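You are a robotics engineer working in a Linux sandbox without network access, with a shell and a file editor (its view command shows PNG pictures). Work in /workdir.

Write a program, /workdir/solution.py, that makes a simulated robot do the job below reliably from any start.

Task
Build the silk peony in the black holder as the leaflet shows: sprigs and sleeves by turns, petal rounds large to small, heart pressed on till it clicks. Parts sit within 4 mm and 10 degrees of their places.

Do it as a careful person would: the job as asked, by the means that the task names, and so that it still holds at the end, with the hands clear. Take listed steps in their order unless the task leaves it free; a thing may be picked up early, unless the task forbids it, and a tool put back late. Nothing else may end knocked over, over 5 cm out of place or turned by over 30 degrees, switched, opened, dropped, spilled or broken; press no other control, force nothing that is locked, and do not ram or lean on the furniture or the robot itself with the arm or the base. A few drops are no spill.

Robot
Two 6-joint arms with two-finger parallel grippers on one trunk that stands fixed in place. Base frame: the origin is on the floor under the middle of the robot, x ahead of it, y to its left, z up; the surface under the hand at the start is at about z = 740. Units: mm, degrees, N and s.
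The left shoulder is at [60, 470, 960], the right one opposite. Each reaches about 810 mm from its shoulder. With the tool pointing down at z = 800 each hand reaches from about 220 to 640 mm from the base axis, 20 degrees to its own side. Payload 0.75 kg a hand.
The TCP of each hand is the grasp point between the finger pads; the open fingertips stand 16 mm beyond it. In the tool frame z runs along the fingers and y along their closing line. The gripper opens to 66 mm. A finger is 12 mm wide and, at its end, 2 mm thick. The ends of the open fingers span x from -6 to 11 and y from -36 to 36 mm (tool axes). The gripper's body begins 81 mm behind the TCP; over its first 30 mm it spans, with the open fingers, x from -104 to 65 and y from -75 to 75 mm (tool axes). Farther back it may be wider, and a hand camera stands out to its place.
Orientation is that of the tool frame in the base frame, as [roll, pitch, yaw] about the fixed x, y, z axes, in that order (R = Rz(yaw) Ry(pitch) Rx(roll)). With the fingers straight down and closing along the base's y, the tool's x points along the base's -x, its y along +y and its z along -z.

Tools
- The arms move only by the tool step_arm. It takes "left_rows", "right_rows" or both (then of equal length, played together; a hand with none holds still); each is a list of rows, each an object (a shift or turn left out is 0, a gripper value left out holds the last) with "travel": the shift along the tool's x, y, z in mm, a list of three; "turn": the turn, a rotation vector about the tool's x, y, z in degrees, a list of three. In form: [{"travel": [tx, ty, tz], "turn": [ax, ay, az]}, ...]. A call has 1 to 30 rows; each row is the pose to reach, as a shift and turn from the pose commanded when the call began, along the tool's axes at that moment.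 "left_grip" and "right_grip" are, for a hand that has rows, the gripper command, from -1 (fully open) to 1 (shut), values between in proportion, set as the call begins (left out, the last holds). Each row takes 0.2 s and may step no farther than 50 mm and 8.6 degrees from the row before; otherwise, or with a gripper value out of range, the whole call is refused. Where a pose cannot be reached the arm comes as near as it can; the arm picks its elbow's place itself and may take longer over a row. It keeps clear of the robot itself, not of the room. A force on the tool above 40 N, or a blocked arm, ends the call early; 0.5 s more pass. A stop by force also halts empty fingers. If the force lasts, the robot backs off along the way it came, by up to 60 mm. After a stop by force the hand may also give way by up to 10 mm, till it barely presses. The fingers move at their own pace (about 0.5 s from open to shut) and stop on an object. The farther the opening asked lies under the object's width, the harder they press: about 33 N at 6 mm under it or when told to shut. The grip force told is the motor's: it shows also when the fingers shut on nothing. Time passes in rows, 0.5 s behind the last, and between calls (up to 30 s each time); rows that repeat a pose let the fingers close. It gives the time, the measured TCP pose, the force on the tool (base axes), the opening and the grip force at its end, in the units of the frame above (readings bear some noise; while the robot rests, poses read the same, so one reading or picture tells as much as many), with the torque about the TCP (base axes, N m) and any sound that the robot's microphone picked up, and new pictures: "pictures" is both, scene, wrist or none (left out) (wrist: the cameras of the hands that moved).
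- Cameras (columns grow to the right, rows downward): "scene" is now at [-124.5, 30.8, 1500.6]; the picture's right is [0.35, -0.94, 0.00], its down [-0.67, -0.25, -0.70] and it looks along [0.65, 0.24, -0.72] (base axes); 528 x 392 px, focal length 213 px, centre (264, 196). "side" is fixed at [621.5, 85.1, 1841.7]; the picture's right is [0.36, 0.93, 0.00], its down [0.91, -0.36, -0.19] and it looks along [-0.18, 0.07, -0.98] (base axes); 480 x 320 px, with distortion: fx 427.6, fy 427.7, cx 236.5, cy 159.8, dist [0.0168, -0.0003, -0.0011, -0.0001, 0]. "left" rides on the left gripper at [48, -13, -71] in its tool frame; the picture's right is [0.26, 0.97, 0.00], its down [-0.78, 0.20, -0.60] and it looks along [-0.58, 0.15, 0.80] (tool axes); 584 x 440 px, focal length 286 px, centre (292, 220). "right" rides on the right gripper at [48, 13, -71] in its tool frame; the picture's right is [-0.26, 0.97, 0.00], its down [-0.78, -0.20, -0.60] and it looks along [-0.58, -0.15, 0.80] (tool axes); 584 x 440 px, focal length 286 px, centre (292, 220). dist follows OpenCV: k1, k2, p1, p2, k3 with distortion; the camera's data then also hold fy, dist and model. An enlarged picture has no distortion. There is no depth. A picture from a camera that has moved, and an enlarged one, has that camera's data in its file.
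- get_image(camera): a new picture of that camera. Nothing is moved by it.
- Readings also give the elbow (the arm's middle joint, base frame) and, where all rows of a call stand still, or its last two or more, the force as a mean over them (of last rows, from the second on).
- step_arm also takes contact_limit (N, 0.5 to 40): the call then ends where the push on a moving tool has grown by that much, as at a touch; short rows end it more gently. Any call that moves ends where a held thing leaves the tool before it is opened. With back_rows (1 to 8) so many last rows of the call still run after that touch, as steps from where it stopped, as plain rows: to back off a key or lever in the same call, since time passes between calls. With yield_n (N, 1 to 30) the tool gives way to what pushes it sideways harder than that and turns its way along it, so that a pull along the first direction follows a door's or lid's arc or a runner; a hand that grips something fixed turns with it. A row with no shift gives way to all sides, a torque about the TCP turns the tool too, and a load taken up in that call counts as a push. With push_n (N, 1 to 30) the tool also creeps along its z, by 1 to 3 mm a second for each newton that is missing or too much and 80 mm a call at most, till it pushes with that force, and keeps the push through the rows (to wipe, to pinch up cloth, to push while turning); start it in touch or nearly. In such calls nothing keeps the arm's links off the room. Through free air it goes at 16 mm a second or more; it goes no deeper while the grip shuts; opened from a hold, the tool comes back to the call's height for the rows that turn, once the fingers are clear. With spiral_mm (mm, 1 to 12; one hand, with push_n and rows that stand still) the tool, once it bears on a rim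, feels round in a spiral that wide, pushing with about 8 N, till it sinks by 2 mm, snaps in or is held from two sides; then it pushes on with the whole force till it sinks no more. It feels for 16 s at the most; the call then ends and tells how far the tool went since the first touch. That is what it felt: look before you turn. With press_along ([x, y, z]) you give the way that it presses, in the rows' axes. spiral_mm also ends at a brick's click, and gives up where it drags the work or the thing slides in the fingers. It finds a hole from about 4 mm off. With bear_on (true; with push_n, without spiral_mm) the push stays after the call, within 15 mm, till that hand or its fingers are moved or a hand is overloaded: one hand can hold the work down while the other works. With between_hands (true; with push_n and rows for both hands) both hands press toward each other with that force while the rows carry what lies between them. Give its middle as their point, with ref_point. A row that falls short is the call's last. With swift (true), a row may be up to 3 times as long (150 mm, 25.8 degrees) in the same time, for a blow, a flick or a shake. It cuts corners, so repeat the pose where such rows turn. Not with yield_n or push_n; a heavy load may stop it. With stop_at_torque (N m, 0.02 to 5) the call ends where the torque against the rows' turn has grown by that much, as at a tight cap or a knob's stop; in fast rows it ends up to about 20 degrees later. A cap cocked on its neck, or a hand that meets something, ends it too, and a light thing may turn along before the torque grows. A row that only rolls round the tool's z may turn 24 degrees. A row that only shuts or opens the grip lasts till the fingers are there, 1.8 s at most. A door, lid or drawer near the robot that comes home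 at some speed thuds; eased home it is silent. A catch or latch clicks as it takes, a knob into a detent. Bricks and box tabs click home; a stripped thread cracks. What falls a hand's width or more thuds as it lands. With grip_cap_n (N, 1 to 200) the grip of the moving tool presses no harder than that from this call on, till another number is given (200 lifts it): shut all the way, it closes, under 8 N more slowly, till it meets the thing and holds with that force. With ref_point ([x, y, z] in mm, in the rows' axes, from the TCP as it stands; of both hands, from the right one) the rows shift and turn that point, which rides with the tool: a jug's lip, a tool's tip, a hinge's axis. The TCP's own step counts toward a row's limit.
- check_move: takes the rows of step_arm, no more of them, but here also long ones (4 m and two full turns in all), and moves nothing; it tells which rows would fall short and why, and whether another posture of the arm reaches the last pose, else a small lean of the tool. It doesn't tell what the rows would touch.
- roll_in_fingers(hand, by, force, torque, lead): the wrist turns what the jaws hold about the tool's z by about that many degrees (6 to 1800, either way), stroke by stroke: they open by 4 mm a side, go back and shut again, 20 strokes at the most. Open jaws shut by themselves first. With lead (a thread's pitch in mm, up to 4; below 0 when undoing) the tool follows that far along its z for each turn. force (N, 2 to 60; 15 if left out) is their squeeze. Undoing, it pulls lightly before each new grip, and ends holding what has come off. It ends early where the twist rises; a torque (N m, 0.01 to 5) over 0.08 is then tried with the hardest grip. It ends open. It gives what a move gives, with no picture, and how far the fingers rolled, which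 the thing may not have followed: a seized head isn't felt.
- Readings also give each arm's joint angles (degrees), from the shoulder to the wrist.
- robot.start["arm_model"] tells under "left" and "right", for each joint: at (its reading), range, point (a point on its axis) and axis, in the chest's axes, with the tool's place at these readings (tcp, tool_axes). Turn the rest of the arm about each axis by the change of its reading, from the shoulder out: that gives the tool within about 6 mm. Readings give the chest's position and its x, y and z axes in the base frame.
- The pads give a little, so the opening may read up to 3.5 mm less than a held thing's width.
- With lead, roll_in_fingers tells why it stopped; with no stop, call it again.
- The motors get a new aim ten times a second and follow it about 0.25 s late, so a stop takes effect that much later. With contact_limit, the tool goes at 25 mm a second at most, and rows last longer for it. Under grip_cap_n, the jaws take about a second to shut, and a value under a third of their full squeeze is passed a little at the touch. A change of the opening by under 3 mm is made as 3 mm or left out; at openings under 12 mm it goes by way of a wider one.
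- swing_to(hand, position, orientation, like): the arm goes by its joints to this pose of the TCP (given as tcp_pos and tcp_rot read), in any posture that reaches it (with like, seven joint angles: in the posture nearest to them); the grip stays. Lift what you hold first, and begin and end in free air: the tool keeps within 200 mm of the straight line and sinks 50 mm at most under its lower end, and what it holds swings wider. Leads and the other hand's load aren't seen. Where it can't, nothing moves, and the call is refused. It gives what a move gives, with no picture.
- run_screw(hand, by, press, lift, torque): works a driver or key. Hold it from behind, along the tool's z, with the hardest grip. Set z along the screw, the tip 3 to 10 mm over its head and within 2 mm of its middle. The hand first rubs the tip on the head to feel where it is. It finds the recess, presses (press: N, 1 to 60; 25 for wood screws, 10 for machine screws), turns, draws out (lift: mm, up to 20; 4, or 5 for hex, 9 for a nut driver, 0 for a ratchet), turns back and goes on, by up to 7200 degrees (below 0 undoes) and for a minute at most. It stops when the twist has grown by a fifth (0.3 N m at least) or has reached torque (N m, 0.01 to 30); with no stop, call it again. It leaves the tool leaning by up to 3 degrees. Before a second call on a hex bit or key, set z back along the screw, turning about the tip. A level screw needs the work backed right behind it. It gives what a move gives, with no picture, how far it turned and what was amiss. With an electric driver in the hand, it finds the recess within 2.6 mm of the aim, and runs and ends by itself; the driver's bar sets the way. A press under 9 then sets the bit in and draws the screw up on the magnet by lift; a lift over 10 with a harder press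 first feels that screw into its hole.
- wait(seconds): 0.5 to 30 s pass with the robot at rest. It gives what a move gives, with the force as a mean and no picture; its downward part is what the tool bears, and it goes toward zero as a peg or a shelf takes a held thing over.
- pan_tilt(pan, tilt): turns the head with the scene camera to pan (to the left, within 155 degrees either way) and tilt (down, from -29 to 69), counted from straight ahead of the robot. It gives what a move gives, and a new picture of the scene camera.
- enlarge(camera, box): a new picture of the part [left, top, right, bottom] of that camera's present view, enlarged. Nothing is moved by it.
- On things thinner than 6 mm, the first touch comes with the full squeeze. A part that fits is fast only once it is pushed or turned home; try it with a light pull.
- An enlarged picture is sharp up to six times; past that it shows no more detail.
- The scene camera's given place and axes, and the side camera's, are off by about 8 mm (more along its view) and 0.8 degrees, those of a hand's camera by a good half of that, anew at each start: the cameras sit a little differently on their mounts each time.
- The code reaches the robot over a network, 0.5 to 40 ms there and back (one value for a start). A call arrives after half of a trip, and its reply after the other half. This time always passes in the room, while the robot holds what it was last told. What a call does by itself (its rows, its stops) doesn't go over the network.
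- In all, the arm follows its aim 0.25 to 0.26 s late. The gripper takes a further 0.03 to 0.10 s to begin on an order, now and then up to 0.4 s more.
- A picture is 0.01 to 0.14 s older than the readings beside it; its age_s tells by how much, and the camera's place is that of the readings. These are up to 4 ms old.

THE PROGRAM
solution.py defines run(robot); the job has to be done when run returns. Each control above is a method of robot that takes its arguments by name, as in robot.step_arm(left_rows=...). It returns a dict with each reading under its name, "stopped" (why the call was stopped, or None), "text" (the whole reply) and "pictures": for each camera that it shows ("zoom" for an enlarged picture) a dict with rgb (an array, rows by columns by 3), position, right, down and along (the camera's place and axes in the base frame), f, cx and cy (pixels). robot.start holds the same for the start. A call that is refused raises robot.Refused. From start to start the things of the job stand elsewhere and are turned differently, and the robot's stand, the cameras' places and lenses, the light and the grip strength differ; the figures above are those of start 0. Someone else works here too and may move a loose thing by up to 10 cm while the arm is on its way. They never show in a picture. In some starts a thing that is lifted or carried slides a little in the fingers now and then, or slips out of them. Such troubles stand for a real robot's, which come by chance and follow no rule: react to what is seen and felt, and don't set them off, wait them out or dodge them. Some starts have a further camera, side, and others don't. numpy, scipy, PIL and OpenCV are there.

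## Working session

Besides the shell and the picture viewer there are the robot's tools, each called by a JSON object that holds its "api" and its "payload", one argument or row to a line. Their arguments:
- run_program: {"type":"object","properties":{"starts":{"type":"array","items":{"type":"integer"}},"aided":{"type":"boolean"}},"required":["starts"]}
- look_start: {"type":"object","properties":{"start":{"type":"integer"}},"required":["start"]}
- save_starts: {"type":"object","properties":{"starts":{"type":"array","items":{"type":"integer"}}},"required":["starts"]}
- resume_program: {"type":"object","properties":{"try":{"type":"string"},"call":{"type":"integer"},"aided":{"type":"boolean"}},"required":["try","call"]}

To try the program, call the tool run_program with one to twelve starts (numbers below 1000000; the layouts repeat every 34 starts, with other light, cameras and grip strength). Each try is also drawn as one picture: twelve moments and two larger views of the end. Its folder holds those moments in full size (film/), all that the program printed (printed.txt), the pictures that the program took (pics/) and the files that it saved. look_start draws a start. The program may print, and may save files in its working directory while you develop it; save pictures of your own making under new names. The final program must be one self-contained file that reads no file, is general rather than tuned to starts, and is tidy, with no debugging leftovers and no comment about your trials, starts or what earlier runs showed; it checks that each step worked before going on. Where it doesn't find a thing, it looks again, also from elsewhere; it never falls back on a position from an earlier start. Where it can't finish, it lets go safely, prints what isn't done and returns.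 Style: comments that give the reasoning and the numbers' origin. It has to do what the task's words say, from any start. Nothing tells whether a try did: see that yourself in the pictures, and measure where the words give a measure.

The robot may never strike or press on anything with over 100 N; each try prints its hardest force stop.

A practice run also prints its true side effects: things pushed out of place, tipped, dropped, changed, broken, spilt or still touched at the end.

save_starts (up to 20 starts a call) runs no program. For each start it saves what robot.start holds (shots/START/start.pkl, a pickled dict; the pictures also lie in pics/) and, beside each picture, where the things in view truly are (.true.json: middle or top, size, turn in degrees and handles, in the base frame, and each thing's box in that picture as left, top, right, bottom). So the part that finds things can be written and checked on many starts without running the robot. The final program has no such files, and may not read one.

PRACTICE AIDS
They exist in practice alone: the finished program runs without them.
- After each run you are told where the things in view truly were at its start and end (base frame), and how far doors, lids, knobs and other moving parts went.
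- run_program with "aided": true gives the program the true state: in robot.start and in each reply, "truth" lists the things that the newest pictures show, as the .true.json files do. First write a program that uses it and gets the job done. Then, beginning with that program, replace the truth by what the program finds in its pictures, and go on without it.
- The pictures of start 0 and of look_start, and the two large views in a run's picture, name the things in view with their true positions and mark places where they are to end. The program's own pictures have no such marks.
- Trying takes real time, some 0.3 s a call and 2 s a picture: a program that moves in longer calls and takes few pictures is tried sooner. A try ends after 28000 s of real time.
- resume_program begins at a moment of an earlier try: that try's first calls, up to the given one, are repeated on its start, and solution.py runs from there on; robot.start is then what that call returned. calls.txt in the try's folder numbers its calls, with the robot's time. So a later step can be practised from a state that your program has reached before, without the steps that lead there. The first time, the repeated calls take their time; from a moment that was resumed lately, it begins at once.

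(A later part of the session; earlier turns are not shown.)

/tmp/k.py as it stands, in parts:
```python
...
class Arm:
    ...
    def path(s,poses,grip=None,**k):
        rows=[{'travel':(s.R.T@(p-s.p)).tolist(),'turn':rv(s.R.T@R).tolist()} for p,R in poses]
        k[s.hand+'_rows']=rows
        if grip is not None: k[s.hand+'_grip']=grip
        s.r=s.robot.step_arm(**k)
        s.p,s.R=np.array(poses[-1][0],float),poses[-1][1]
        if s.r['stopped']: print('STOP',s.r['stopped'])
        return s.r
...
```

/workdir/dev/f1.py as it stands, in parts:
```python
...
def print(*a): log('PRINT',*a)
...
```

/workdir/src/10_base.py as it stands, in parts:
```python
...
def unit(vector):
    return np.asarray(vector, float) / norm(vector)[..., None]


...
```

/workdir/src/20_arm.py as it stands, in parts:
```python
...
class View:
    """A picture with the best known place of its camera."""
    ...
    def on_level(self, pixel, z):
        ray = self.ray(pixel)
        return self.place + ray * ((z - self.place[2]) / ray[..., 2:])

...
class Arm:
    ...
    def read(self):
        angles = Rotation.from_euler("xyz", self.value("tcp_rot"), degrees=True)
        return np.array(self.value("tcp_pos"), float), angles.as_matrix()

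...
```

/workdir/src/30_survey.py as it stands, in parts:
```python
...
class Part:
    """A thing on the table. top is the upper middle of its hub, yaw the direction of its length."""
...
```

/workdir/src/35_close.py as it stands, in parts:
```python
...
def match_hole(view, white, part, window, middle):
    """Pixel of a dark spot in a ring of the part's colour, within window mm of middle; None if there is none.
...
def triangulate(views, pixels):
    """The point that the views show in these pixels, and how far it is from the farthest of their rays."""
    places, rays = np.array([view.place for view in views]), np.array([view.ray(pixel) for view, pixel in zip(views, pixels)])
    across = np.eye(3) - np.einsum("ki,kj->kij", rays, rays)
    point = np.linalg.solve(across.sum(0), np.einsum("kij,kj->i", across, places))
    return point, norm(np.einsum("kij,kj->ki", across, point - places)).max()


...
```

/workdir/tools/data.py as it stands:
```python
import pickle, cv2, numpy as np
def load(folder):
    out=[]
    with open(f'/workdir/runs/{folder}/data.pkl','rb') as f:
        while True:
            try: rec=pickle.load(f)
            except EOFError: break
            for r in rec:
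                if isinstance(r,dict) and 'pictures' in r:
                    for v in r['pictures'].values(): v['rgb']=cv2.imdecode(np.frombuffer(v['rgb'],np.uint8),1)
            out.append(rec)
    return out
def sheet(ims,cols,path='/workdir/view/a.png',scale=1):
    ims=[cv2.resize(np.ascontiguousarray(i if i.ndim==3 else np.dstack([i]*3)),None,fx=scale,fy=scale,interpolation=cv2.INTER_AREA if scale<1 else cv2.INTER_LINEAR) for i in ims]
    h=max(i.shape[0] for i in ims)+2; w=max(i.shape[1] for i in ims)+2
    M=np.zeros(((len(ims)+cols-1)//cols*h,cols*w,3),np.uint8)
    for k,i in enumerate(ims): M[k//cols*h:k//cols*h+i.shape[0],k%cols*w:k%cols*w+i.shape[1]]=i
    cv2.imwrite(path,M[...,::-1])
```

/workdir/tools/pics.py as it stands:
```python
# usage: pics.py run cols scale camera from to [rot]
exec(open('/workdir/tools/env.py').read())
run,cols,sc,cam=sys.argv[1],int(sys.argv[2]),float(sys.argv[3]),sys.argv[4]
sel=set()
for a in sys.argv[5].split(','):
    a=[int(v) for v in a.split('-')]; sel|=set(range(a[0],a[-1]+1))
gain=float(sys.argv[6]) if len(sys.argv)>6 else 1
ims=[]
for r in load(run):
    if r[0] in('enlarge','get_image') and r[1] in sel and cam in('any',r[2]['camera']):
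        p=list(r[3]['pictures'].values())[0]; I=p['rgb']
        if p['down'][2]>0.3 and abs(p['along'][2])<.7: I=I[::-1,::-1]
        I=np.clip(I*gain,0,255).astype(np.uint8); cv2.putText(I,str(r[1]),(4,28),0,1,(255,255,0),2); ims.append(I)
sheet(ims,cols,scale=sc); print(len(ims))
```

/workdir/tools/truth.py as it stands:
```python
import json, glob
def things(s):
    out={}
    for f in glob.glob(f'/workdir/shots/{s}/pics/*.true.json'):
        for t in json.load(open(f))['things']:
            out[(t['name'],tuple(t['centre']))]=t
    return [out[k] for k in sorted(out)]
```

View /workdir/view/a.png

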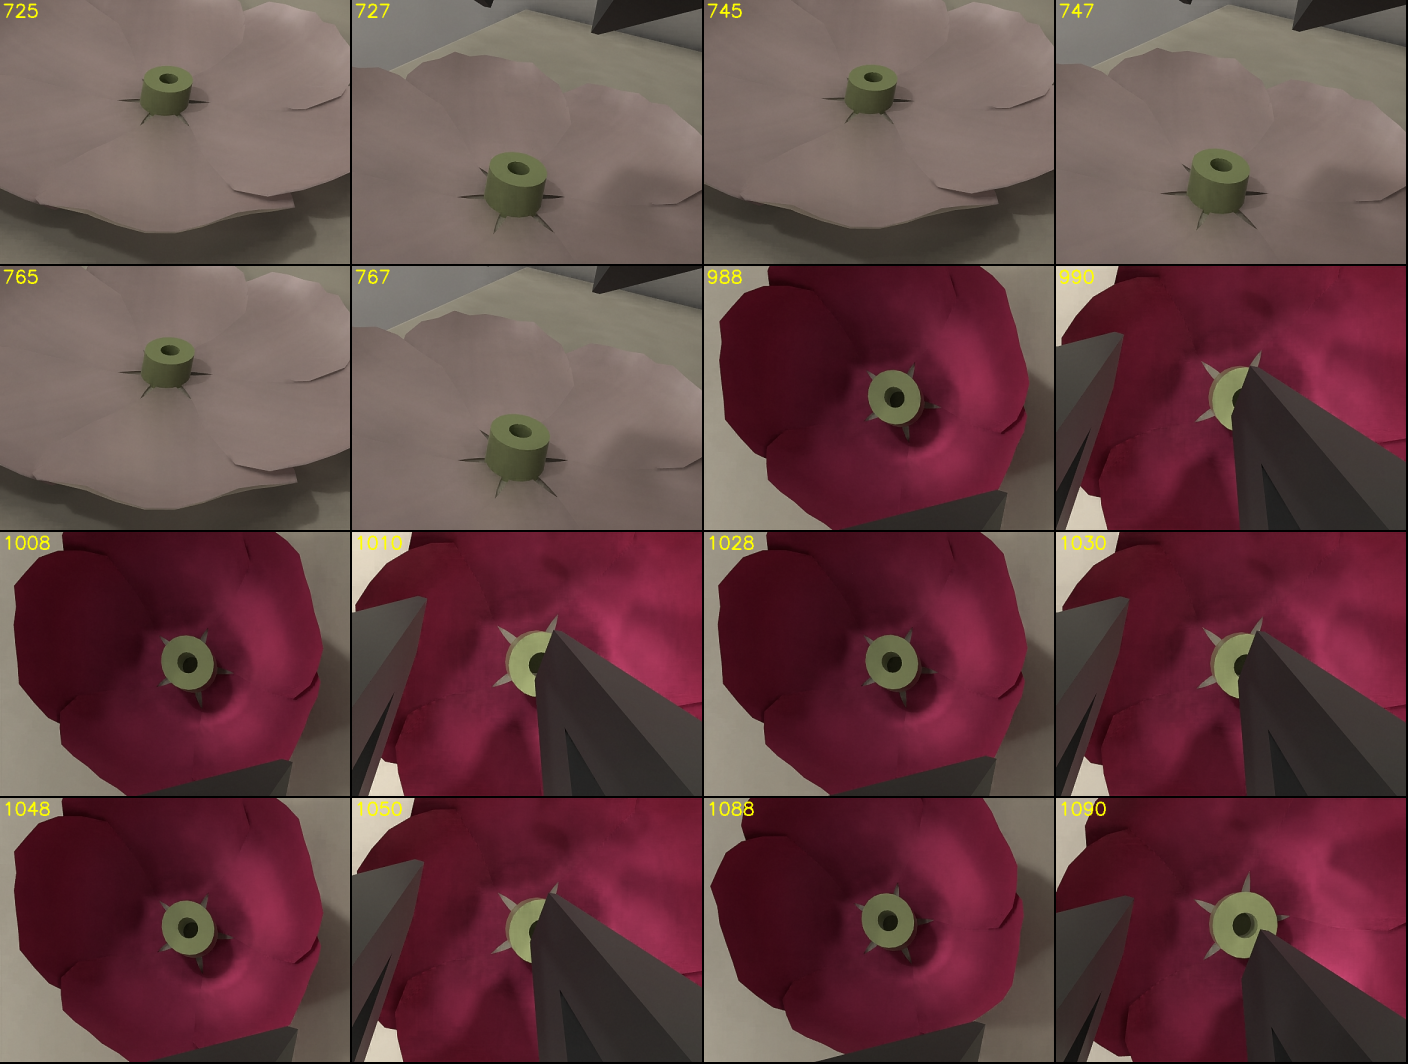

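```bash
cd /workdir; cat tools/env.py; cat src/50_room.py; cat tools/ed.py
```

```text
import sys,glob; sys.path.insert(0,'/workdir/tools')
from data import *
for f in sorted(glob.glob('/workdir/src/[0-9]*.py')): exec(compile(open(f).read(),f,'exec'))
np.set_printoptions(precision=2, suppress=True, linewidth=200)
def log(*a): print(*a)
def truths(D):
    T={}
    for r in D:
        for x in r:
            if isinstance(x,dict):
                for t in x.get('truth',[]): T[(t['name'],tuple(t['centre']))]=t
    return list(T.values())
# ---------------------------------------------------------- keeping the hands clear

PAD = np.array([3.7, 0.0, 15.3])        # middle of the fingertips' 10 mm wide end, as the hand cameras show it
FLOWER_RADIUS = 72                      # half a sprig
SPAN = 720                              # how far from its shoulder a leaning hand still takes things off the table


def reach(side, points):
    return norm((points - SHOULDER[side])[..., :2])


def shared(points):
    """Whether both hands get there. That patch is small, and all parts from the right have to pass through it."""
    return np.maximum(reach("left", points), reach("right", points)) < SPAN


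def finger_points(opening):
    """Points on the fingers, which widen by 16 and 12 degrees and thicken from 10 mm behind their ends on."""
    return np.array([[x, way * (opening / 2 + thick), PAD[2] - back] for back in (0, 3, 6, 10, 15, 20, 27, 35, 45, 55)
                     for x in np.linspace(-1.4 - 0.29 * back, 8.9 + 0.22 * back, 4)
                     for thick in (0, 2.5 + 0.35 * max(0, back - 10)) for way in (-1, 1)])


# The gripper's body is a cross: the fingers' rail along y, and a narrower part along x.
BODY = np.array([[x, y, z] for x in np.linspace(-104, 65, 8) for y in np.linspace(-75, 75, 7) for z in (-81, -112, -145)
                 if abs(y) < 30 or abs(x) < 35] + [[48, -13, -62], [48, 13, -62]])


def arm_points(arm, joints, hand):
    """The hand's points (tool axes) and points round the forearm in the base frame, for each set of joint angles."""
    tcp, axes, wrist, elbow = true_chain(arm.side, np.atleast_2d(joints), arm.errors)
    spine = wrist[:, None] + (elbow - wrist)[:, None] * np.linspace(0, 0.8, 9)[:, None]
    forearm = (spine[:, :, None] + 40 * np.r_[np.eye(3), -np.eye(3)]).reshape(len(tcp), -1, 3)
    return np.concatenate([tcp[:, None] + hand @ axes.transpose(0, 2, 1), forearm], 1)


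class Room:
    """How high things stand on the table, cell by cell of the survey's chart."""

    def __init__(self, survey):
        self.chart = chart = survey.chart
        colours = survey.colours
        bare = survey.open & (colours.strength < 0.14) & (colours.light > -0.7)
        even = (abs(colours.blue - colours.red) < 0.08) & (ndimage.gaussian_gradient_magnitude(colours.light, 1.5) < 0.02)
        self.table = chart.outline(chart.points[tuple(blobs(~grown(~(bare & even), 6), 1)[0].T)])
        # Things may be put where there is no wood, even under a part. The table's edge shows up to 25 mm too near.
        wood = ~grown(~grown(~grown(~(colours["wood"] & survey.open), 1), 13), 12)
        self.spare = ~grown(~self.table, 25) & ~wood
        other = self.table & survey.open & ~bare
        for part in survey.parts:
            for middle, radius, top in part.discs():
                other &= ~chart.outline(cylinder(middle, radius + 5, TABLE, top + 4), survey.eye)
        # Bare wood is the flat pin board or the stem's rest; what else is there is taken to be 40 mm high.
        self.fixed = np.where(grown(~grown(~other, 2), 3), TABLE + 9, TABLE)
        self.fixed[other & grown(~grown(~(other & ~colours["wood"]), 5), 20)] = TABLE + 40
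        for cells in blobs(survey.paper, 3000):
            sheet = np.zeros(chart.shape, bool)
            sheet[tuple(cells.T)] = True
            sheet &= self.table[np.maximum(sheet.argmax(0) - 15, 0), np.arange(chart.shape[1])]      # it stands on the table
            if (colours.strength[sheet] > 0.3).sum() > 0.004 * sheet.sum():   # printed, so no wall: 235 mm high, leaning back a little
                self.fixed = np.maximum(self.fixed, TABLE + np.minimum(5 * np.cumsum(sheet, 0) * sheet, 235))
        self.fixed[[0, -1]] = self.fixed[:, [0, -1]] = TABLE

    def heights(self, discs):
        heights = self.fixed.astype(np.float32)
        for middle, radius, top in discs:
            mask = self.chart.outline(circle(middle, radius))
            heights[mask] = np.maximum(heights[mask], top)
        return Heights(self.chart, heights)


class Heights:
    def __init__(self, chart, heights):
        self.chart, self.exact = chart, heights
        self.wide = cv2.dilate(heights, (disc(16) > 0.5).astype(np.uint8))     # nothing slips between points 25 mm apart

    def gap(self, points, exact=False):
        """Least height of the points over what stands below them, or distance from the robot's trunk."""
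        gaps = points[..., 2] - (self.exact if exact else self.wide)[self.chart.index(points)]
        trunk = np.maximum(points[..., 0] - 80, abs(points[..., 1]) - 300)
        beam = np.maximum(points[..., 0] - 140, points[..., 2] - 990)       # it carries the shoulders
        return np.min([gaps, trunk, beam], 0).min(-1)


def clearance(arm, other, heights):
    """A function that gives, for sets of joint angles, the arm's room to the things and to the other arm."""
    hand = np.r_[BODY, finger_points(arm.opening())[::5], arm.load]
    obstacle = cKDTree(arm_points(other, other.joints(), np.r_[BODY, finger_points(other.opening()), other.load])[0])

    def room_at(joints):
        points = arm_points(arm, joints, hand)
        return np.minimum(heights.gap(points), obstacle.query(points, distance_upper_bound=80)[0].min(-1) - 15)

    return room_at


def plan_path(start, goal, room_at):
    """Corners in joint space of a free way from start to goal, by random trees from both ends; None if none is found."""

    def advance(a, b):
        # A rising arm sags up to 20 mm under its command, so 35 mm are kept; near an end, where it is slow, less.
        joints = np.linspace(a, b, int(abs(b - a).max() / 2) + 2)
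        from_end = np.minimum(norm(joints[:, :3] - start[:3]), norm(joints[:, :3] - goal[:3]))
        free = (room_at(joints) > np.minimum(5 + 2 * from_end, 35)) | (from_end < 2.5)
        return b if free.all() else joints[max(0, free.argmin() - 2)]

    def grow(tree, target):
        way = min(tree, key=lambda way: norm((way[-1] - target) * weights))
        tree.append(way + [advance(way[-1], target)])
        return tree[-1]

    def shorten(way):
        corners = [way[0]]
        while len(way) > 1:
            way = way[next((k for k in range(len(way) - 1, 1, -1) if advance(way[0], way[k]) is way[k]), 1):]
            corners.append(way[0])
        return corners

    random, weights = np.random.default_rng(0), np.array([1, 1, 1, 0.3, 0.5, 0.2])
    if advance(start, goal) is goal:
        return [goal]
    trees, ways = ([[start]], [[goal]]), []
    for count in range(600):
        target = start + (goal - start) * random.uniform() + random.normal(size=6) * [15, 20, 20, 5, 10, 5]
        first = grow(trees[count % 2], np.clip(target, np.r_[JOINT_LOW[:4], 15, JOINT_LOW[5]], JOINT_HIGH))
        second = grow(trees[1 - count % 2], first[-1])
        if second[-1] is first[-1]:
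            ways.append(shorten(second + first[-2::-1] if count % 2 else first + second[-2::-1]))
            if len(ways) == 8:
                break
    return min(ways, key=lambda way: norm(np.diff(way, axis=0) * weights).sum())[1:] if ways else None


# -------------------------------------------------------------------- grasps

# Height of the fingertips over the part's underside, its width there, the opening to come down with, and the squeeze.
# The calyx's sepals leave only the top of its hub free. The stamen ring is held by its filaments.
GRIP = {"round": (3.8, 13, 21, 200), "sprig": (3.5, 13, 22, 200), "sleeve": (11, 11, 24, 200), "calyx": (8.5, 13, 18, 200),
        "stamen": (10, 21, 30, 10), "heart": (11, 16, 27, 200), "stem": (52, 11, 36, 200)}
STEEPEST = {70: 30, 84: 34, 98: 40, 122: 55}        # the most that fingers in a cup can lean without touching its rim; else 43
# The two smallest cups leave no room for fingers round their hubs. They are held by the rim, 9 mm up the fingers.
OUTSIDE = {42: (18, 40, 54, 10), 56: (22, 54, 66, 10)}


class Grasp:
    """The fingers close level, leaning by tilt toward yaw; their point offset (tool axes) comes to point."""

    def __init__(self, part, yaw, tilt):
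        self.yaw, self.tilt, self.axes = yaw, tilt, lean(yaw, tilt)
        self.height, self.width, self.opening, self.force = OUTSIDE.get(part.width, GRIP[part.kind])
        axis, self.point = part.axis, part.top - part.axis * (HUB_HEIGHT[part.kind] - self.height)
        if part.lying():                # the fingertips reach past its axis, as far as the table lets them
            self.offset = PAD - [0, 0, 5 if part.kind == "stem" and self.point[2] > STEM_REST - 4 else 2]
            if part.kind == "sleeve" and axis @ self.axes[:, 2] > 0:
                axis = -axis
        elif part.width in OUTSIDE:
            self.offset = PAD - [0, 0, 9]
        else:                           # the lower corner of a leaning fingertip stays close to that height
            drop = 0.7 if part.kind == "calyx" else 1.8
            self.offset = PAD + [np.sign(tilt) * np.clip(5.2 - drop / max(abs(np.sin(np.radians(tilt))), 0.1), 0, 3), 0, 0]
        self.tcp = self.point - self.axes @ self.offset
        self.up = unit(self.axes.T @ axis * [1, 0, 1])      # the part's axis and the middle of its underside, in tool axes
        self.foot = self.offset - self.up * self.height

    def upright(self, yaw, askew=0):
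        """Tool axes that hold the part upright, or leaning by askew with the hand."""
        return lean(yaw, np.degrees(np.arctan2(-self.up[0], -self.up[2])) + askew)


def sub(path,*pairs):
    path='/workdir/src/'+path; s=open(path).read()
    for a,b in zip(pairs[::2],pairs[1::2]):
        assert s.count(a)==1,(s.count(a),a[:70]); s=s.replace(a,b)
    open(path,'w').write(s)
def between(path,a,b,new):
    path='/workdir/src/'+path; s=open(path).read(); assert s.count(a)==1,(s.count(a),a)
    i=s.index(a); j=s.index(b,i+1) if b else len(s); open(path,'w').write(s[:i]+new+s[j:])
```

```bash
cd /workdir; cat tools/data.py; cat > /tmp/t1.py <<'E'
exec(open('/workdir/tools/env.py').read())
D=load('051_start111')
pic={r[1]:list(r[3]['pictures'].values())[0] for r in D if r[0] in('enlarge','get_image')}
V={r[1]:(View(pic[r[1]],r[3],r[4]),r[5]) for r in D if r[0]=='view' and r[1] in pic}
for a,b in ((725,727),(745,747),(765,767),(792,794)):
    part=Part('round',[789,518,747.5],width=122)
    vs=[V[a][0],V[b][0]]; w=V[a][1]
    px=[match_hole(v,w,part,18,part.top) for v in vs]
    print(a,px,[v.place for v in vs],[unit(part.top-v.place) for v in vs])
    if all(p is not None for p in px): print(triangulate(vs,px),[v.on_level(p,747.5) for v,p in zip(vs,px)])
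E
python3 /tmp/t1.py; python3 - <<'E'
import sys; sys.path.insert(0,'/workdir/tools')
from truth import *
print([ (t['name'],t['centre']) for t in things(111%34) if '122' in t['name'] or 'round' in t['name']])
E
```

```text
import pickle, cv2, numpy as np
def load(folder):
    out=[]
    with open(f'/workdir/runs/{folder}/data.pkl','rb') as f:
        while True:
            try: rec=pickle.load(f)
            except EOFError: break
            for r in rec:
                if isinstance(r,dict) and 'pictures' in r:
                    for v in r['pictures'].values(): v['rgb']=cv2.imdecode(np.frombuffer(v['rgb'],np.uint8),1)
            out.append(rec)
    return out
def sheet(ims,cols,path='/workdir/view/a.png',scale=1):
    ims=[cv2.resize(np.ascontiguousarray(i if i.ndim==3 else np.dstack([i]*3)),None,fx=scale,fy=scale,interpolation=cv2.INTER_AREA if scale<1 else cv2.INTER_LINEAR) for i in ims]
    h=max(i.shape[0] for i in ims)+2; w=max(i.shape[1] for i in ims)+2
    M=np.zeros(((len(ims)+cols-1)//cols*h,cols*w,3),np.uint8)
    for k,i in enumerate(ims): M[k//cols*h:k//cols*h+i.shape[0],k%cols*w:k%cols*w+i.shape[1]]=i
    cv2.imwrite(path,M[...,::-1])
725 [None, array([307.99, 158.66])] [array([628.81, 448.66, 855.2 ]), array([701.61, 502.5 , 803.73])] [array([ 0.78,  0.34, -0.53]), array([ 0.83,  0.15, -0.54])]
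745 [None, array([309.88, 164.31])] [array([628.83, 448.49, 854.02]), array([700.58, 502.16, 804.48])] [array([ 0.78,  0.34, -0.52]), array([ 0.83,  0.15, -0.54])]
765 [array([301.87, 298.57]), array([304.8 , 164.43])] [array([632.15, 448.55, 854.25]), array([701.44, 502.96, 803.56])] [array([ 0.78,  0.34, -0.53]), array([ 0.83,  0.14, -0.53])]
(array([789.06, 521.4 , 754.7 ]), np.float64(1.8895820270511083)) [array([804.2 , 528.24, 747.5 ]), array([797.69, 523.15, 747.5 ])]
792 [array([275.68, 271.51]), array([313.62, 170.16])] [array([629.3 , 448.96, 854.13]), array([699.89, 501.59, 803.65])] [array([ 0.78,  0.34, -0.52]), array([ 0.84,  0.15, -0.53])]
(array([817.21, 528.15, 735.69]), np.float64(0.3078592021944867)) [array([797.98, 520.03, 747.5 ]), array([797.32, 523.68, 747.5 ])]
[('petal round', [450.0, 49.0, 752.0]), ('petal round', [468.0, 388.0, 751.0]), ('petal round', [497.0, 546.0, 754.0]), ('petal round', [534.0, 0.0, 750.0]), ('petal round', [617.0, 358.0, 754.0]), ('petal round', [627.0, 40.0, 753.0]), ('petal round', [776.0, 532.0, 747.0])]
```

```bash
cd /workdir; cat tools/truth.py; python3 - <<'E'
import sys; sys.path.insert(0,'/workdir/tools')
from truth import *
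for L in range(34):
    T=things(L)
    print(L, sorted((round(t['size'][0]),round(t['centre'][2]-t['size'][2]/2)) for t in T if 'round' in t['name']), [(t['name'][:6],round(t['centre'][2]-t['size'][2]/2),round(t['size'][2])) for t in T if any(k in t['name'] for k in('stamen','heart','calyx','sleeve'))])
E
```

```text
import json, glob
def things(s):
    out={}
    for f in glob.glob(f'/workdir/shots/{s}/pics/*.true.json'):
        for t in json.load(open(f))['things']:
            out[(t['name'],tuple(t['centre']))]=t
    return [out[k] for k in sorted(out)]
0 [(42, 740), (56, 740), (70, 740), (84, 740), (98, 740), (112, 740), (122, 740)] [('calyx', 740, 12), ('stem s', 748, 22), ('stem s', 740, 22), ('stem s', 740, 22)]
1 [(42, 740), (56, 740), (70, 740), (84, 740), (98, 740), (112, 740), (122, 740)] [('calyx', 740, 12), ('stem s', 740, 22), ('stem s', 740, 22), ('stem s', 740, 22)]
2 [(42, 740), (56, 740), (70, 740), (84, 740), (98, 740), (112, 740), (122, 740)] [('calyx', 740, 12), ('stem s', 748, 22), ('stem s', 740, 22), ('stem s', 734, 22)]
3 [(42, 740), (56, 740), (70, 740), (84, 740), (98, 740), (112, 740), (122, 740)] [('calyx', 740, 12), ('stem s', 740, 22), ('stem s', 740, 22), ('stem s', 734, 22)]
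4 [(42, 740), (56, 740), (70, 740), (84, 740), (98, 740), (112, 740), (122, 740)] [('calyx', 740, 12), ('stem s', 740, 22), ('stem s', 740, 22), ('stem s', 740, 22)]
5 [(42, 740), (56, 740), (70, 740), (84, 740), (98, 740), (112, 740), (122, 740)] [('calyx', 740, 12), ('stem s', 740, 22), ('stem s', 740, 22), ('stem s', 740, 22)]
6 [(42, 740), (56, 740), (70, 740), (84, 740), (98, 740), (112, 740), (122, 740)] [('calyx', 740, 12), ('stem s', 748, 22), ('stem s', 740, 22), ('stem s', 740, 22)]
7 [(42, 740), (56, 740), (70, 740), (84, 740), (98, 740), (112, 740), (122, 740)] [('calyx', 740, 12), ('stem s', 740, 22), ('stem s', 740, 22), ('stem s', 740, 22)]
8 [(42, 740), (56, 740), (70, 740), (84, 740), (98, 740), (112, 740), (122, 740)] [('calyx', 748, 12), ('stem s', 740, 22), ('stem s', 740, 22), ('stem s', 740, 22)]
9 [(42, 740), (56, 740), (70, 740), (84, 740), (98, 740), (112, 740), (122, 740)] [('calyx', 740, 12), ('stamen', 740, 15), ('stem s', 734, 22), ('stem s', 748, 22)]
10 [(42, 740), (56, 740), (70, 740), (84, 740), (98, 740), (112, 740), (122, 740)] [('calyx', 740, 12), ('stem s', 740, 22), ('stem s', 740, 22), ('stem s', 740, 22)]
11 [(42, 740), (56, 740), (70, 740), (84, 740), (98, 740), (112, 740), (122, 740)] [('calyx', 740, 12), ('stem s', 740, 22), ('stem s', 740, 22), ('stem s', 740, 22)]
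12 [(42, 740), (56, 740), (70, 740), (84, 740), (98, 740), (112, 740), (122, 740)] [('calyx', 740, 12), ('stamen', 740, 15), ('stem s', 734, 22), ('stem s', 740, 22)]
13 [(42, 740), (56, 740), (70, 740), (84, 740), (98, 740), (112, 740), (122, 740)] [('calyx', 740, 12), ('stem s', 740, 22), ('stem s', 740, 22), ('stem s', 740, 22)]
14 [(42, 740), (56, 740), (70, 740), (84, 740), (98, 740), (112, 740), (122, 740)] [('calyx', 740, 12), ('stem s', 740, 22), ('stem s', 740, 22), ('stem s', 740, 22)]
15 [(42, 740), (56, 740), (70, 740), (84, 740), (98, 740), (112, 740), (122, 740)] [('calyx', 740, 12), ('stem s', 748, 22), ('stem s', 748, 22), ('stem s', 740, 22)]
16 [(42, 740), (56, 740), (70, 740), (84, 740), (98, 740), (112, 740), (122, 740)] [('calyx', 740, 12), ('flower', 748, 16), ('stamen', 740, 15), ('stem s', 740, 22)]
17 [(42, 740), (56, 740), (70, 740), (84, 740), (98, 740), (112, 740), (122, 740)] [('calyx', 740, 12), ('stem s', 740, 22), ('stem s', 740, 22), ('stem s', 740, 22)]
18 [(42, 740), (56, 740), (70, 740), (84, 740), (98, 740), (112, 740), (122, 740)] [('calyx', 740, 12), ('stem s', 740, 22), ('stem s', 740, 22), ('stem s', 740, 22)]
19 [(42, 740), (56, 740), (70, 740), (84, 740), (98, 740), (112, 740), (122, 740)] [('calyx', 740, 12), ('stem s', 740, 22), ('stem s', 748, 22), ('stem s', 740, 22)]
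20 [(42, 740), (56, 740), (70, 740), (84, 740), (98, 740), (112, 740), (122, 740)] [('calyx', 740, 12), ('stem s', 740, 22), ('stem s', 748, 22), ('stem s', 740, 22)]
21 [(42, 740), (56, 740), (70, 740), (84, 740), (98, 740), (112, 740), (122, 740)] [('calyx', 740, 12), ('stem s', 740, 22), ('stem s', 734, 22), ('stem s', 740, 22)]
22 [(42, 740), (56, 740), (70, 740), (84, 740), (98, 740), (112, 740), (122, 740)] [('calyx', 740, 12), ('stem s', 740, 22), ('stem s', 740, 22), ('stem s', 740, 22)]
23 [(42, 740), (56, 740), (70, 740), (84, 740), (98, 740), (112, 740), (122, 740)] [('calyx', 740, 12), ('stem s', 740, 22), ('stem s', 740, 22), ('stem s', 740, 22)]
24 [(42, 740), (56, 740), (70, 740), (84, 740), (98, 740), (112, 740), (122, 740)] [('calyx', 740, 12), ('stem s', 740, 22), ('stem s', 748, 22), ('stem s', 740, 22)]
25 [(42, 740), (56, 740), (70, 740), (84, 740), (98, 740), (112, 740), (122, 740)] [('calyx', 740, 12), ('stem s', 740, 22), ('stem s', 748, 22), ('stem s', 740, 22)]
26 [(42, 740), (56, 740), (70, 740), (84, 740), (98, 740), (112, 740), (122, 740)] [('calyx', 740, 12), ('stem s', 734, 22), ('stem s', 740, 22), ('stem s', 740, 22)]
27 [(42, 740), (56, 740), (70, 740), (84, 740), (98, 740), (112, 740), (122, 740)] [('calyx', 740, 12), ('stamen', 740, 15), ('stem s', 740, 22), ('stem s', 740, 22)]
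28 [(42, 740), (56, 740), (70, 740), (84, 740), (98, 740), (112, 740), (122, 740)] [('calyx', 747, 12), ('stem s', 740, 22), ('stem s', 740, 22), ('stem s', 740, 22)]
29 [(42, 740), (56, 740), (70, 740), (84, 740), (98, 740), (112, 740), (122, 740)] [('calyx', 740, 12), ('stem s', 748, 22), ('stem s', 740, 22), ('stem s', 740, 22)]
30 [(42, 740), (56, 740), (70, 740), (84, 740), (98, 740), (112, 740), (122, 740)] [('calyx', 740, 12), ('stem s', 740, 22), ('stem s', 740, 22), ('stem s', 740, 22)]
31 [(42, 740), (56, 740), (70, 740), (84, 740), (98, 740), (112, 740), (122, 740)] [('calyx', 740, 12), ('stem s', 740, 22), ('stem s', 740, 22), ('stem s', 740, 22)]
32 [(42, 740), (56, 740), (70, 740), (84, 740), (98, 740), (112, 740), (122, 740)] [('calyx', 740, 12), ('stem s', 740, 22), ('stem s', 748, 22), ('stem s', 748, 22)]
33 [(42, 740), (56, 740), (70, 740), (84, 740), (98, 740), (112, 740), (122, 740)] [('calyx', 740, 12), ('stem s', 740, 22), ('stem s', 740, 22), ('stem s', 740, 22)]
```

```bash
cd /workdir; f(){ echo "=== $1"; grep -n "" runs/$1/log.txt | awk -F'[: ]' -v a=$2 -v b=$3 '$2>=a && $2<=b' | cut -d: -f2- | grep -v "travel\|watch\|enter\|above\|led\|confirm\|survey" | cut -c1-220; }; grep -h TROUBLE runs/051_start{106,110,130,105,133,111}/log.txt | cut -c1-120; f 051_start106 655 700; f 051_start106 900 1030; f 051_start110 815 865; f 051_start130 80 150
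```

```text
423 635s TROUBLE the sleeve was not gripped
675 961s TROUBLE the right arm stopped short: stopped in row 1 (right hand): the force on the tool passed its limit at 4
927 1293s TROUBLE the 84 mm petal round did not stay in the fingers
952 1322s TROUBLE the underside of the 84 mm petal round is not in sight
981 1354s TROUBLE the 84 mm petal round is not where it was
830 1159s TROUBLE the 84 mm petal round was not gripped
105 167s TROUBLE the right arm stopped short: stopped in row 1 (right hand): the force on the tool passed its limit at 4
307 440s TROUBLE the calyx was not gripped
957 1373s TROUBLE the 42 mm petal round is not where it was
1175 1624s TROUBLE the heart did not click
1288 1734s TROUBLE the heart did not click
1398 1840s TROUBLE the heart did not click
1506 1944s TROUBLE the heart did not click
1034 1447s TROUBLE the heart is not where it was
538 785s TROUBLE the sleeve did not go in
1091 1570s TROUBLE the round is not in its place
194 285s TROUBLE the sprig was not gripped
322 462s TROUBLE the sprig is not where it was
727 1000s TROUBLE the 122 mm petal round is not where it was
747 1020s TROUBLE the 122 mm petal round is not where it was
774 1046s TROUBLE the 122 mm petal round was not gripped
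990 1343s TROUBLE the 70 mm petal round is not where it was
1010 1366s TROUBLE the 70 mm petal round is not where it was
1030 1389s TROUBLE the 70 mm petal round is not where it was
1050 1412s TROUBLE the 70 mm petal round is not where it was
1070 1435s TROUBLE the 70 mm petal round is not where it was
1410 1861s TROUBLE the heart did not click
=== 051_start106
655 940s inspect calyx [ 520.04 -283.26  751.75] [-2.95  1.43 -0.25] 0.03303009826859825
664 948s down [-2.99 -0.4  -1.57] [ 0.13 -0.64  0.36] [ 3.7  4.9  3.9  3.8  4.7  7.2  6.1  7.  11.9]
665 949s gripped calyx 11.3 21.8137359910457 18 [-0.32 -0.   -0.95] [12.23  0.   23.51]
674 960s down [-0.61 -0.26  0.12] [-0.04 -0.1  -0.08] [3.6 3.5 3.9 4.7 4.3 2.5 4.9]
675 961s TROUBLE the right arm stopped short: stopped in row 1 (right hand): the force on the tool passed its limit at 40 N (the readings are from after the stop); the commanded pose is now the measured one
697 983s down [-1.22 -1.68 -0.43] [ 0.04 -0.15  0.19] [3.4 3.4 3.2 3.9 4.7 4.6 2.3]
=== 051_start106
918 1284s inspect 84 mm petal round [602.53 213.64 747.68] [1.01 0.78 0.18] 0.015688638820549224
925 1291s down [-0.11 -0.1   0.22] [ 0.17 -0.03  0.06] [4.8 2.5 3.4 3.7 4.8 4.5 4.5]
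926 1292s gripped 84 mm petal round 11.8 -25.400651872427396 18 [-0.31  0.   -0.95] [ 6.28  0.   18.65]
927 1293s TROUBLE the 84 mm petal round did not stay in the fingers
952 1322s TROUBLE the underside of the 84 mm petal round is not in sight
974 1347s down [-0.71 -0.34 -0.13] [-0.42 -0.75  0.04] [3.5 3.1 4.  3.5 4.1 4.7 4.3]
981 1354s TROUBLE the 84 mm petal round is not where it was
1000 1371s inspect 84 mm petal round [589.69 212.5  747.3 ] [ 1.17  0.64 -0.2 ] 0.15739267569926219
1007 1377s down [-0.21  0.42  0.09] [-0.18 -0.39  0.28] [3.2 3.3 4.3 4.1 3.7 3.7 3.8]
1008 1378s gripped 84 mm petal round 12.0 -26.031414952108676 18 [-0.32  0.   -0.95] [ 5.67  0.   18.53]
1019 1398s sight 84 mm petal round mouth [-0.48 -0.   -0.52] 0.12 end [ 1.52 -0.8  -0.81] 0.16
=== 051_start110
825 1154s inspect 84 mm petal round [575.32 161.77 745.08] [-0.22 -2.74 -2.41] 0.185769039604861
829 1158s down [ -3.89   0.72 -15.37] [-0.66 -1.81  0.4 ] [-5.6 -3.7  1.3  3.5]
830 1159s gripped 84 mm petal round 0.0 -90.64962716219209 24 [-0.42  0.   -0.91] [12.35 -0.   30.77]
830 1159s TROUBLE the 84 mm petal round was not gripped
850 1180s inspect 84 mm petal round [575.21 163.35 746.75] [ 0.47 -0.78 -0.75] 0.0585495732327246
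857 1187s down [-0.94  0.06 -0.62] [-0.29 -0.72  0.02] [-3.1  0.9  3.7  5.4  5.1  6.9  7.3]
858 1188s gripped 84 mm petal round 12.4 -90.71968000451847 30 [-0.51  0.   -0.86] [ 7.8  -0.   18.84]
=== 051_start130
80 134s look 
83 137s look 
89 144s down [1.17 0.19 1.12] [ 0.59 -0.61  0.  ] [-2.9  2.3  3.4  3.8  3.3  3.1]
91 145s look 
92 146s blocked sprig
92 146s relocate calyx right [ 478.3  -210.46  761.78] [ 559. -210.  752.] 31.817882809002203
97 159s inspect calyx [ 474.15 -208.4   756.5 ] [-4.15  2.06 -5.28] 0.12042425992780356
104 166s down [ 0.07  0.44 -0.32] [0.08 0.37 0.04] [4.2 3.4 4.1 3.9 5.3 4.2 5. ]
105 167s TROUBLE the right arm stopped short: stopped in row 1 (right hand): the force on the tool passed its limit at 40 N (the readings are from after the stop); the commanded pose is now the measured one
124 191s outline stem [358.34 255.69 755.85] [-0.01 -1.   -0.  ] 0.3721415918492127
124 191s inspect stem [358.34 255.69 755.85] [ 0.04 -3.03 -1.15] 0.3721415918492127
131 198s down [ 0.41 -0.21  0.13] [-0.3   0.03  0.11] [2.8 3.9 3.  4.2 4.4 4.5 5.4]
132 199s gripped stem 9.7 -90.31144804724727 -30 [-0.87 -0.   -0.5 ] [49.37 -0.   35.72]
143 218s sight stem mouth [-0.8   0.32  1.35] 0.35 end [-0.97  0.48  1.26] 0.1
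```

```bash
cd /workdir; cat tools/steps.py; python3 tools/steps.py 051_start106 right 655 680;  python3 tools/steps.py 051_start130 right 96 110; python3 tools/steps.py 051_start110 left 823 831; python3 tools/pics.py 051_start130 3 0.7 right 93-98
```

```text
exec(open('/workdir/tools/env.py').read())
run,side,a,b=sys.argv[1],sys.argv[2],int(sys.argv[3]),int(sys.argv[4])
last=None
for r in load(run):
    if r[0]=='step_arm' and a-1<=r[1]<=b:
        R=r[3]; p=np.array(R[side+'_tcp_pos']); ax=Rotation.from_euler('xyz',R[side+'_tcp_rot'],degrees=True).as_matrix(); q=inverse(side,p,ax); pad=p+ax@PAD
        if last is not None: print(r[1],'pad',pad,'d',pad-last[0],'dq',q-last[1],'F',np.array(R[side+'_wrist_force']),'w',R[side+'_gripper_width'],R['stopped'] or '')
        else: print('q',q)
        last=pad,q
q [21.31 30.15 99.62  0.04 34.72 -0.12]
656 pad [ 516.57 -289.76  778.08] d [  2.78   3.15 -10.79] dq [-0.03  1.6  -0.19  1.04 -2.02 -0.03] F [-1.4 -0.2  3.7] w 18.5 
657 pad [ 517.07 -293.03  765.97] d [  0.5   -3.27 -12.1 ] dq [-0.14  1.5   0.14 -0.98 -1.43  0.59] F [3.6 1.2 4.9] w 18.5 
658 pad [ 515.78 -291.85  758.67] d [-1.29  1.18 -7.3 ] dq [ 0.21  0.83  0.26 -0.09 -1.09 -0.11] F [3.6 0.9 3.9] w 18.5 
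659 pad [ 513.9  -291.48  750.37] d [-1.88  0.37 -8.3 ] dq [ 0.12  0.98  0.16 -0.01 -0.84  0.03] F [-0.9 -0.5  3.8] w 18.5 
660 pad [ 515.49 -290.35  749.27] d [ 1.59  1.13 -1.1 ] dq [-0.    0.4  -0.51  0.26  0.12 -0.32] F [-11.2  -3.8   4.7] w 18.2 
661 pad [ 518.59 -288.55  748.67] d [ 3.1  1.8 -0.6] dq [ 0.05  0.55 -0.97  0.08  0.42 -0.22] F [-12.6  -4.3   7.2] w 18.2 
662 pad [ 518.79 -288.55  748.57] d [ 0.2  0.  -0.1] dq [-0.01  0.04 -0.05  0.01  0.01 -0.01] F [-4.1  0.7  6.1] w 18.2 
663 pad [ 520.14 -290.13  748.77] d [ 1.35 -1.58  0.2 ] dq [-0.26 -0.01  0.01  0.14 -0.2  -0.37] F [1.2 2.6 7. ] w 18.2 
664 pad [ 520.85 -289.99  748.28] d [ 0.7   0.14 -0.5 ] dq [-0.    0.02  0.2  -0.04 -0.62  0.13] F [ 7.8  2.6 11.9] w 18.2 
665 pad [ 520.77 -290.48  747.78] d [-0.08 -0.49 -0.5 ] dq [-0.08 -0.    0.16  0.17 -0.26 -0.42] F [ 6.2  3.4 12. ] w 11.3 
666 pad [ 503.66 -298.68  805.26] d [-17.11  -8.2   57.48] dq [-0.17 -9.01  2.21 -0.16  8.8   0.21] F [11.5  5.2 -4.8] w 11.3 
667 pad [379.45 -87.98 786.48] d [-124.21  210.7   -18.78] dq [ 33.31   6.61  -7.37 -16.08   3.91  44.96] F [ -7.4 -11.    1.6] w 11.3 
668 pad [381.63 -82.03 777.29] d [ 2.18  5.96 -9.19] dq [ 0.28  1.59 -0.66 -0.86 -1.66  0.92] F [-4.  -8.1  3.6] w 11.3 
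669 pad [383.86 -80.08 765.19] d [  2.23   1.94 -12.09] dq [ 0.07  1.73 -0.31 -1.19 -1.62  1.56] F [-6.5 -9.8  3.5] w 11.3 
670 pad [384.71 -78.3  759.19] d [ 0.85  1.78 -6.  ] dq [-0.01  1.07 -0.71  0.1  -0.22 -0.02] F [-6.4 -9.8  3.9] w 11.0 
671 pad [385.41 -77.4  754.89] d [ 0.7  0.9 -4.3] dq [-0.01  0.69 -0.32 -0.14 -0.35  0.18] F [-7.5 -9.9  4.7] w 11.0 
672 pad [386.11 -76.3  751.89] d [ 0.7  1.1 -3. ] dq [ 0.01  0.56 -0.38 -0.07 -0.17  0.1 ] F [-7.5 -8.9  4.3] w 11.0 
673 pad [387.33 -76.79 749.39] d [ 1.23 -0.49 -2.5 ] dq [-0.13  0.32 -0.01 -0.21 -0.4   0.1 ] F [-7.3 -9.8  2.5] w 11.0 
674 pad [387.53 -76.39 748.29] d [ 0.2  0.4 -1.1] dq [ 0.01  0.2  -0.13 -0.03 -0.06  0.04] F [-7.2 -8.5  4.9] w 11.3 
675 pad [387.96 -75.5  749.89] d [0.42 0.89 1.6 ] dq [-0.03 -0.21  0.06  0.14 -0.2  -0.07] F [-2.1 -3.6  0.1] w 18.2 stopped in row 1 (right hand): the force on the tool passed its limit at 40 N (the readings are from after the stop); the commanded pose is now the measured one
676 pad [388.93 -75.73 750.1 ] d [ 0.97 -0.23  0.2 ] dq [ 0.01  0.03 -0.06 -0.46  0.04  0.38] F [-0.1 -0.4 -0.5] w 15.1 
678 pad [384.06 -80.35 808.68] d [-4.86 -4.62 58.58] dq [ 0.04 -6.8  -1.19  3.57  9.52 -4.78] F [-1.1 -2.  -7.3] w 15.1 
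680 pad [ 285.56 -519.83 1058.67] d [ -98.5  -439.48  249.99] dq [-67.72 -61.21  24.48  15.63  40.85 -45.62] F [ 9.1 -1.1  4. ] w 15.1 
q [ 31.21  25.31 103.23   5.17  31.24  -0.57]
98 pad [ 477.01 -210.91  790.88] d [  4.63  -2.79 -24.82] dq [ 0.02  3.39 -0.08 -2.32 -3.23  2.59] F [-6.6 -4.8  4.2] w 18.5 
99 pad [ 474.75 -208.95  778.46] d [ -2.26   1.95 -12.42] dq [ 0.31  1.65 -0.1   0.19 -0.96  0.12] F [-7.9 -5.3  3.4] w 18.5 
100 pad [ 476.7  -207.25  771.17] d [ 1.95  1.7  -7.29] dq [-0.01  1.18 -0.27  0.46 -1.24 -0.09] F [-7.2 -4.6  4.1] w 18.5 
101 pad [ 476.12 -207.39  766.57] d [-0.58 -0.13 -4.61] dq [-0.    0.63 -0.1   0.17 -0.22 -0.25] F [-10.1  -4.4   3.9] w 18.5 
102 pad [ 478.22 -207.79  763.17] d [ 2.1 -0.4 -3.4] dq [-0.19  0.66 -0.4   0.19 -0.25 -0.36] F [-10.1  -5.    5.3] w 18.5 
103 pad [ 478.7  -207.4   762.06] d [ 0.48  0.39 -1.1 ] dq [ 0.01  0.26 -0.25  0.    0.09  0.01] F [-9.  -5.7  4.2] w 18.5 
104 pad [ 478.8  -207.7   761.16] d [ 0.1 -0.3 -0.9] dq [-0.04  0.11  0.02  0.05 -0.13 -0.09] F [-9.9 -4.6  5. ] w 18.5 
105 pad [ 480.91 -207.19  762.07] d [2.11 0.51 0.91] dq [-0.02  0.03 -0.2  -0.26 -0.22 -0.08] F [4.4 2.3 1.2] w 11.0 stopped in row 1 (right hand): the force on the tool passed its limit at 40 N (the readings are from after the stop); the commanded pose is now the measured one
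106 pad [ 480.57 -206.96  761.97] d [-0.34  0.23 -0.1 ] dq [-0.01  0.02 -0.03  0.24  0.09  0.06] F [2.9 1.8 1.2] w 11.1 
108 pad [ 480.46 -207.04  761.97] d [-0.11 -0.08  0.  ] dq [-0.05 -0.02  0.04  0.28 -0.02 -0.3 ] F [ 0.   0.5 -0.7] w 22.0 
109 pad [ 474.51 -210.31  821.62] d [-5.95 -3.27 59.65] dq [ 0.03 -7.54 -1.43 -1.13 10.86  1.21] F [-3.3 -1.8 -6.7] w 22.0 
q [ 16.9   62.65  27.5   21.71  85.14 -73.45]
824 pad [557.96 175.9  759.81] d [-64.24 -43.76 -83.23] dq [  6.56  -6.9   29.71   1.01 -21.15  -2.44] F [20.8 -8.4 -5.1] w 21.6 
826 pad [563.33 171.66 761.13] d [ 5.37 -4.24  1.32] dq [-0.01 -0.07  0.14  0.99 -1.78 -1.67] F [18.5 -7.9 -5.6] w 21.6 
827 pad [565.62 170.88 761.24] d [ 2.29 -0.78  0.11] dq [-0.02 -0.01  0.07  0.18 -0.7  -0.6 ] F [17.8 -6.9 -3.7] w 21.6 
828 pad [569.59 169.32 765.04] d [ 3.97 -1.56  3.81] dq [ 0.02  0.04 -0.81 -0.11  0.    0.52] F [-14.1   4.6   1.3] w 21.6 
829 pad [572.5  169.06 755.45] d [ 2.91 -0.26 -9.59] dq [-0.05  0.97  0.08  0.28 -1.73 -0.65] F [ 3.6 -1.5  3.5] w 21.6 
830 pad [571.87 169.06 753.75] d [-0.63  0.   -1.7 ] dq [ 0.01  0.12  0.1   0.08 -0.11 -0.11] F [-1.8  1.5  4. ] w 0.0 
831 pad [571.87 168.96 753.45] d [ 0.  -0.1 -0.3] dq [ 0.01  0.04 -0.02  0.   -0.02 -0.  ] F [ 5.7 -2.4 -0.3] w 22.1 
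2
```

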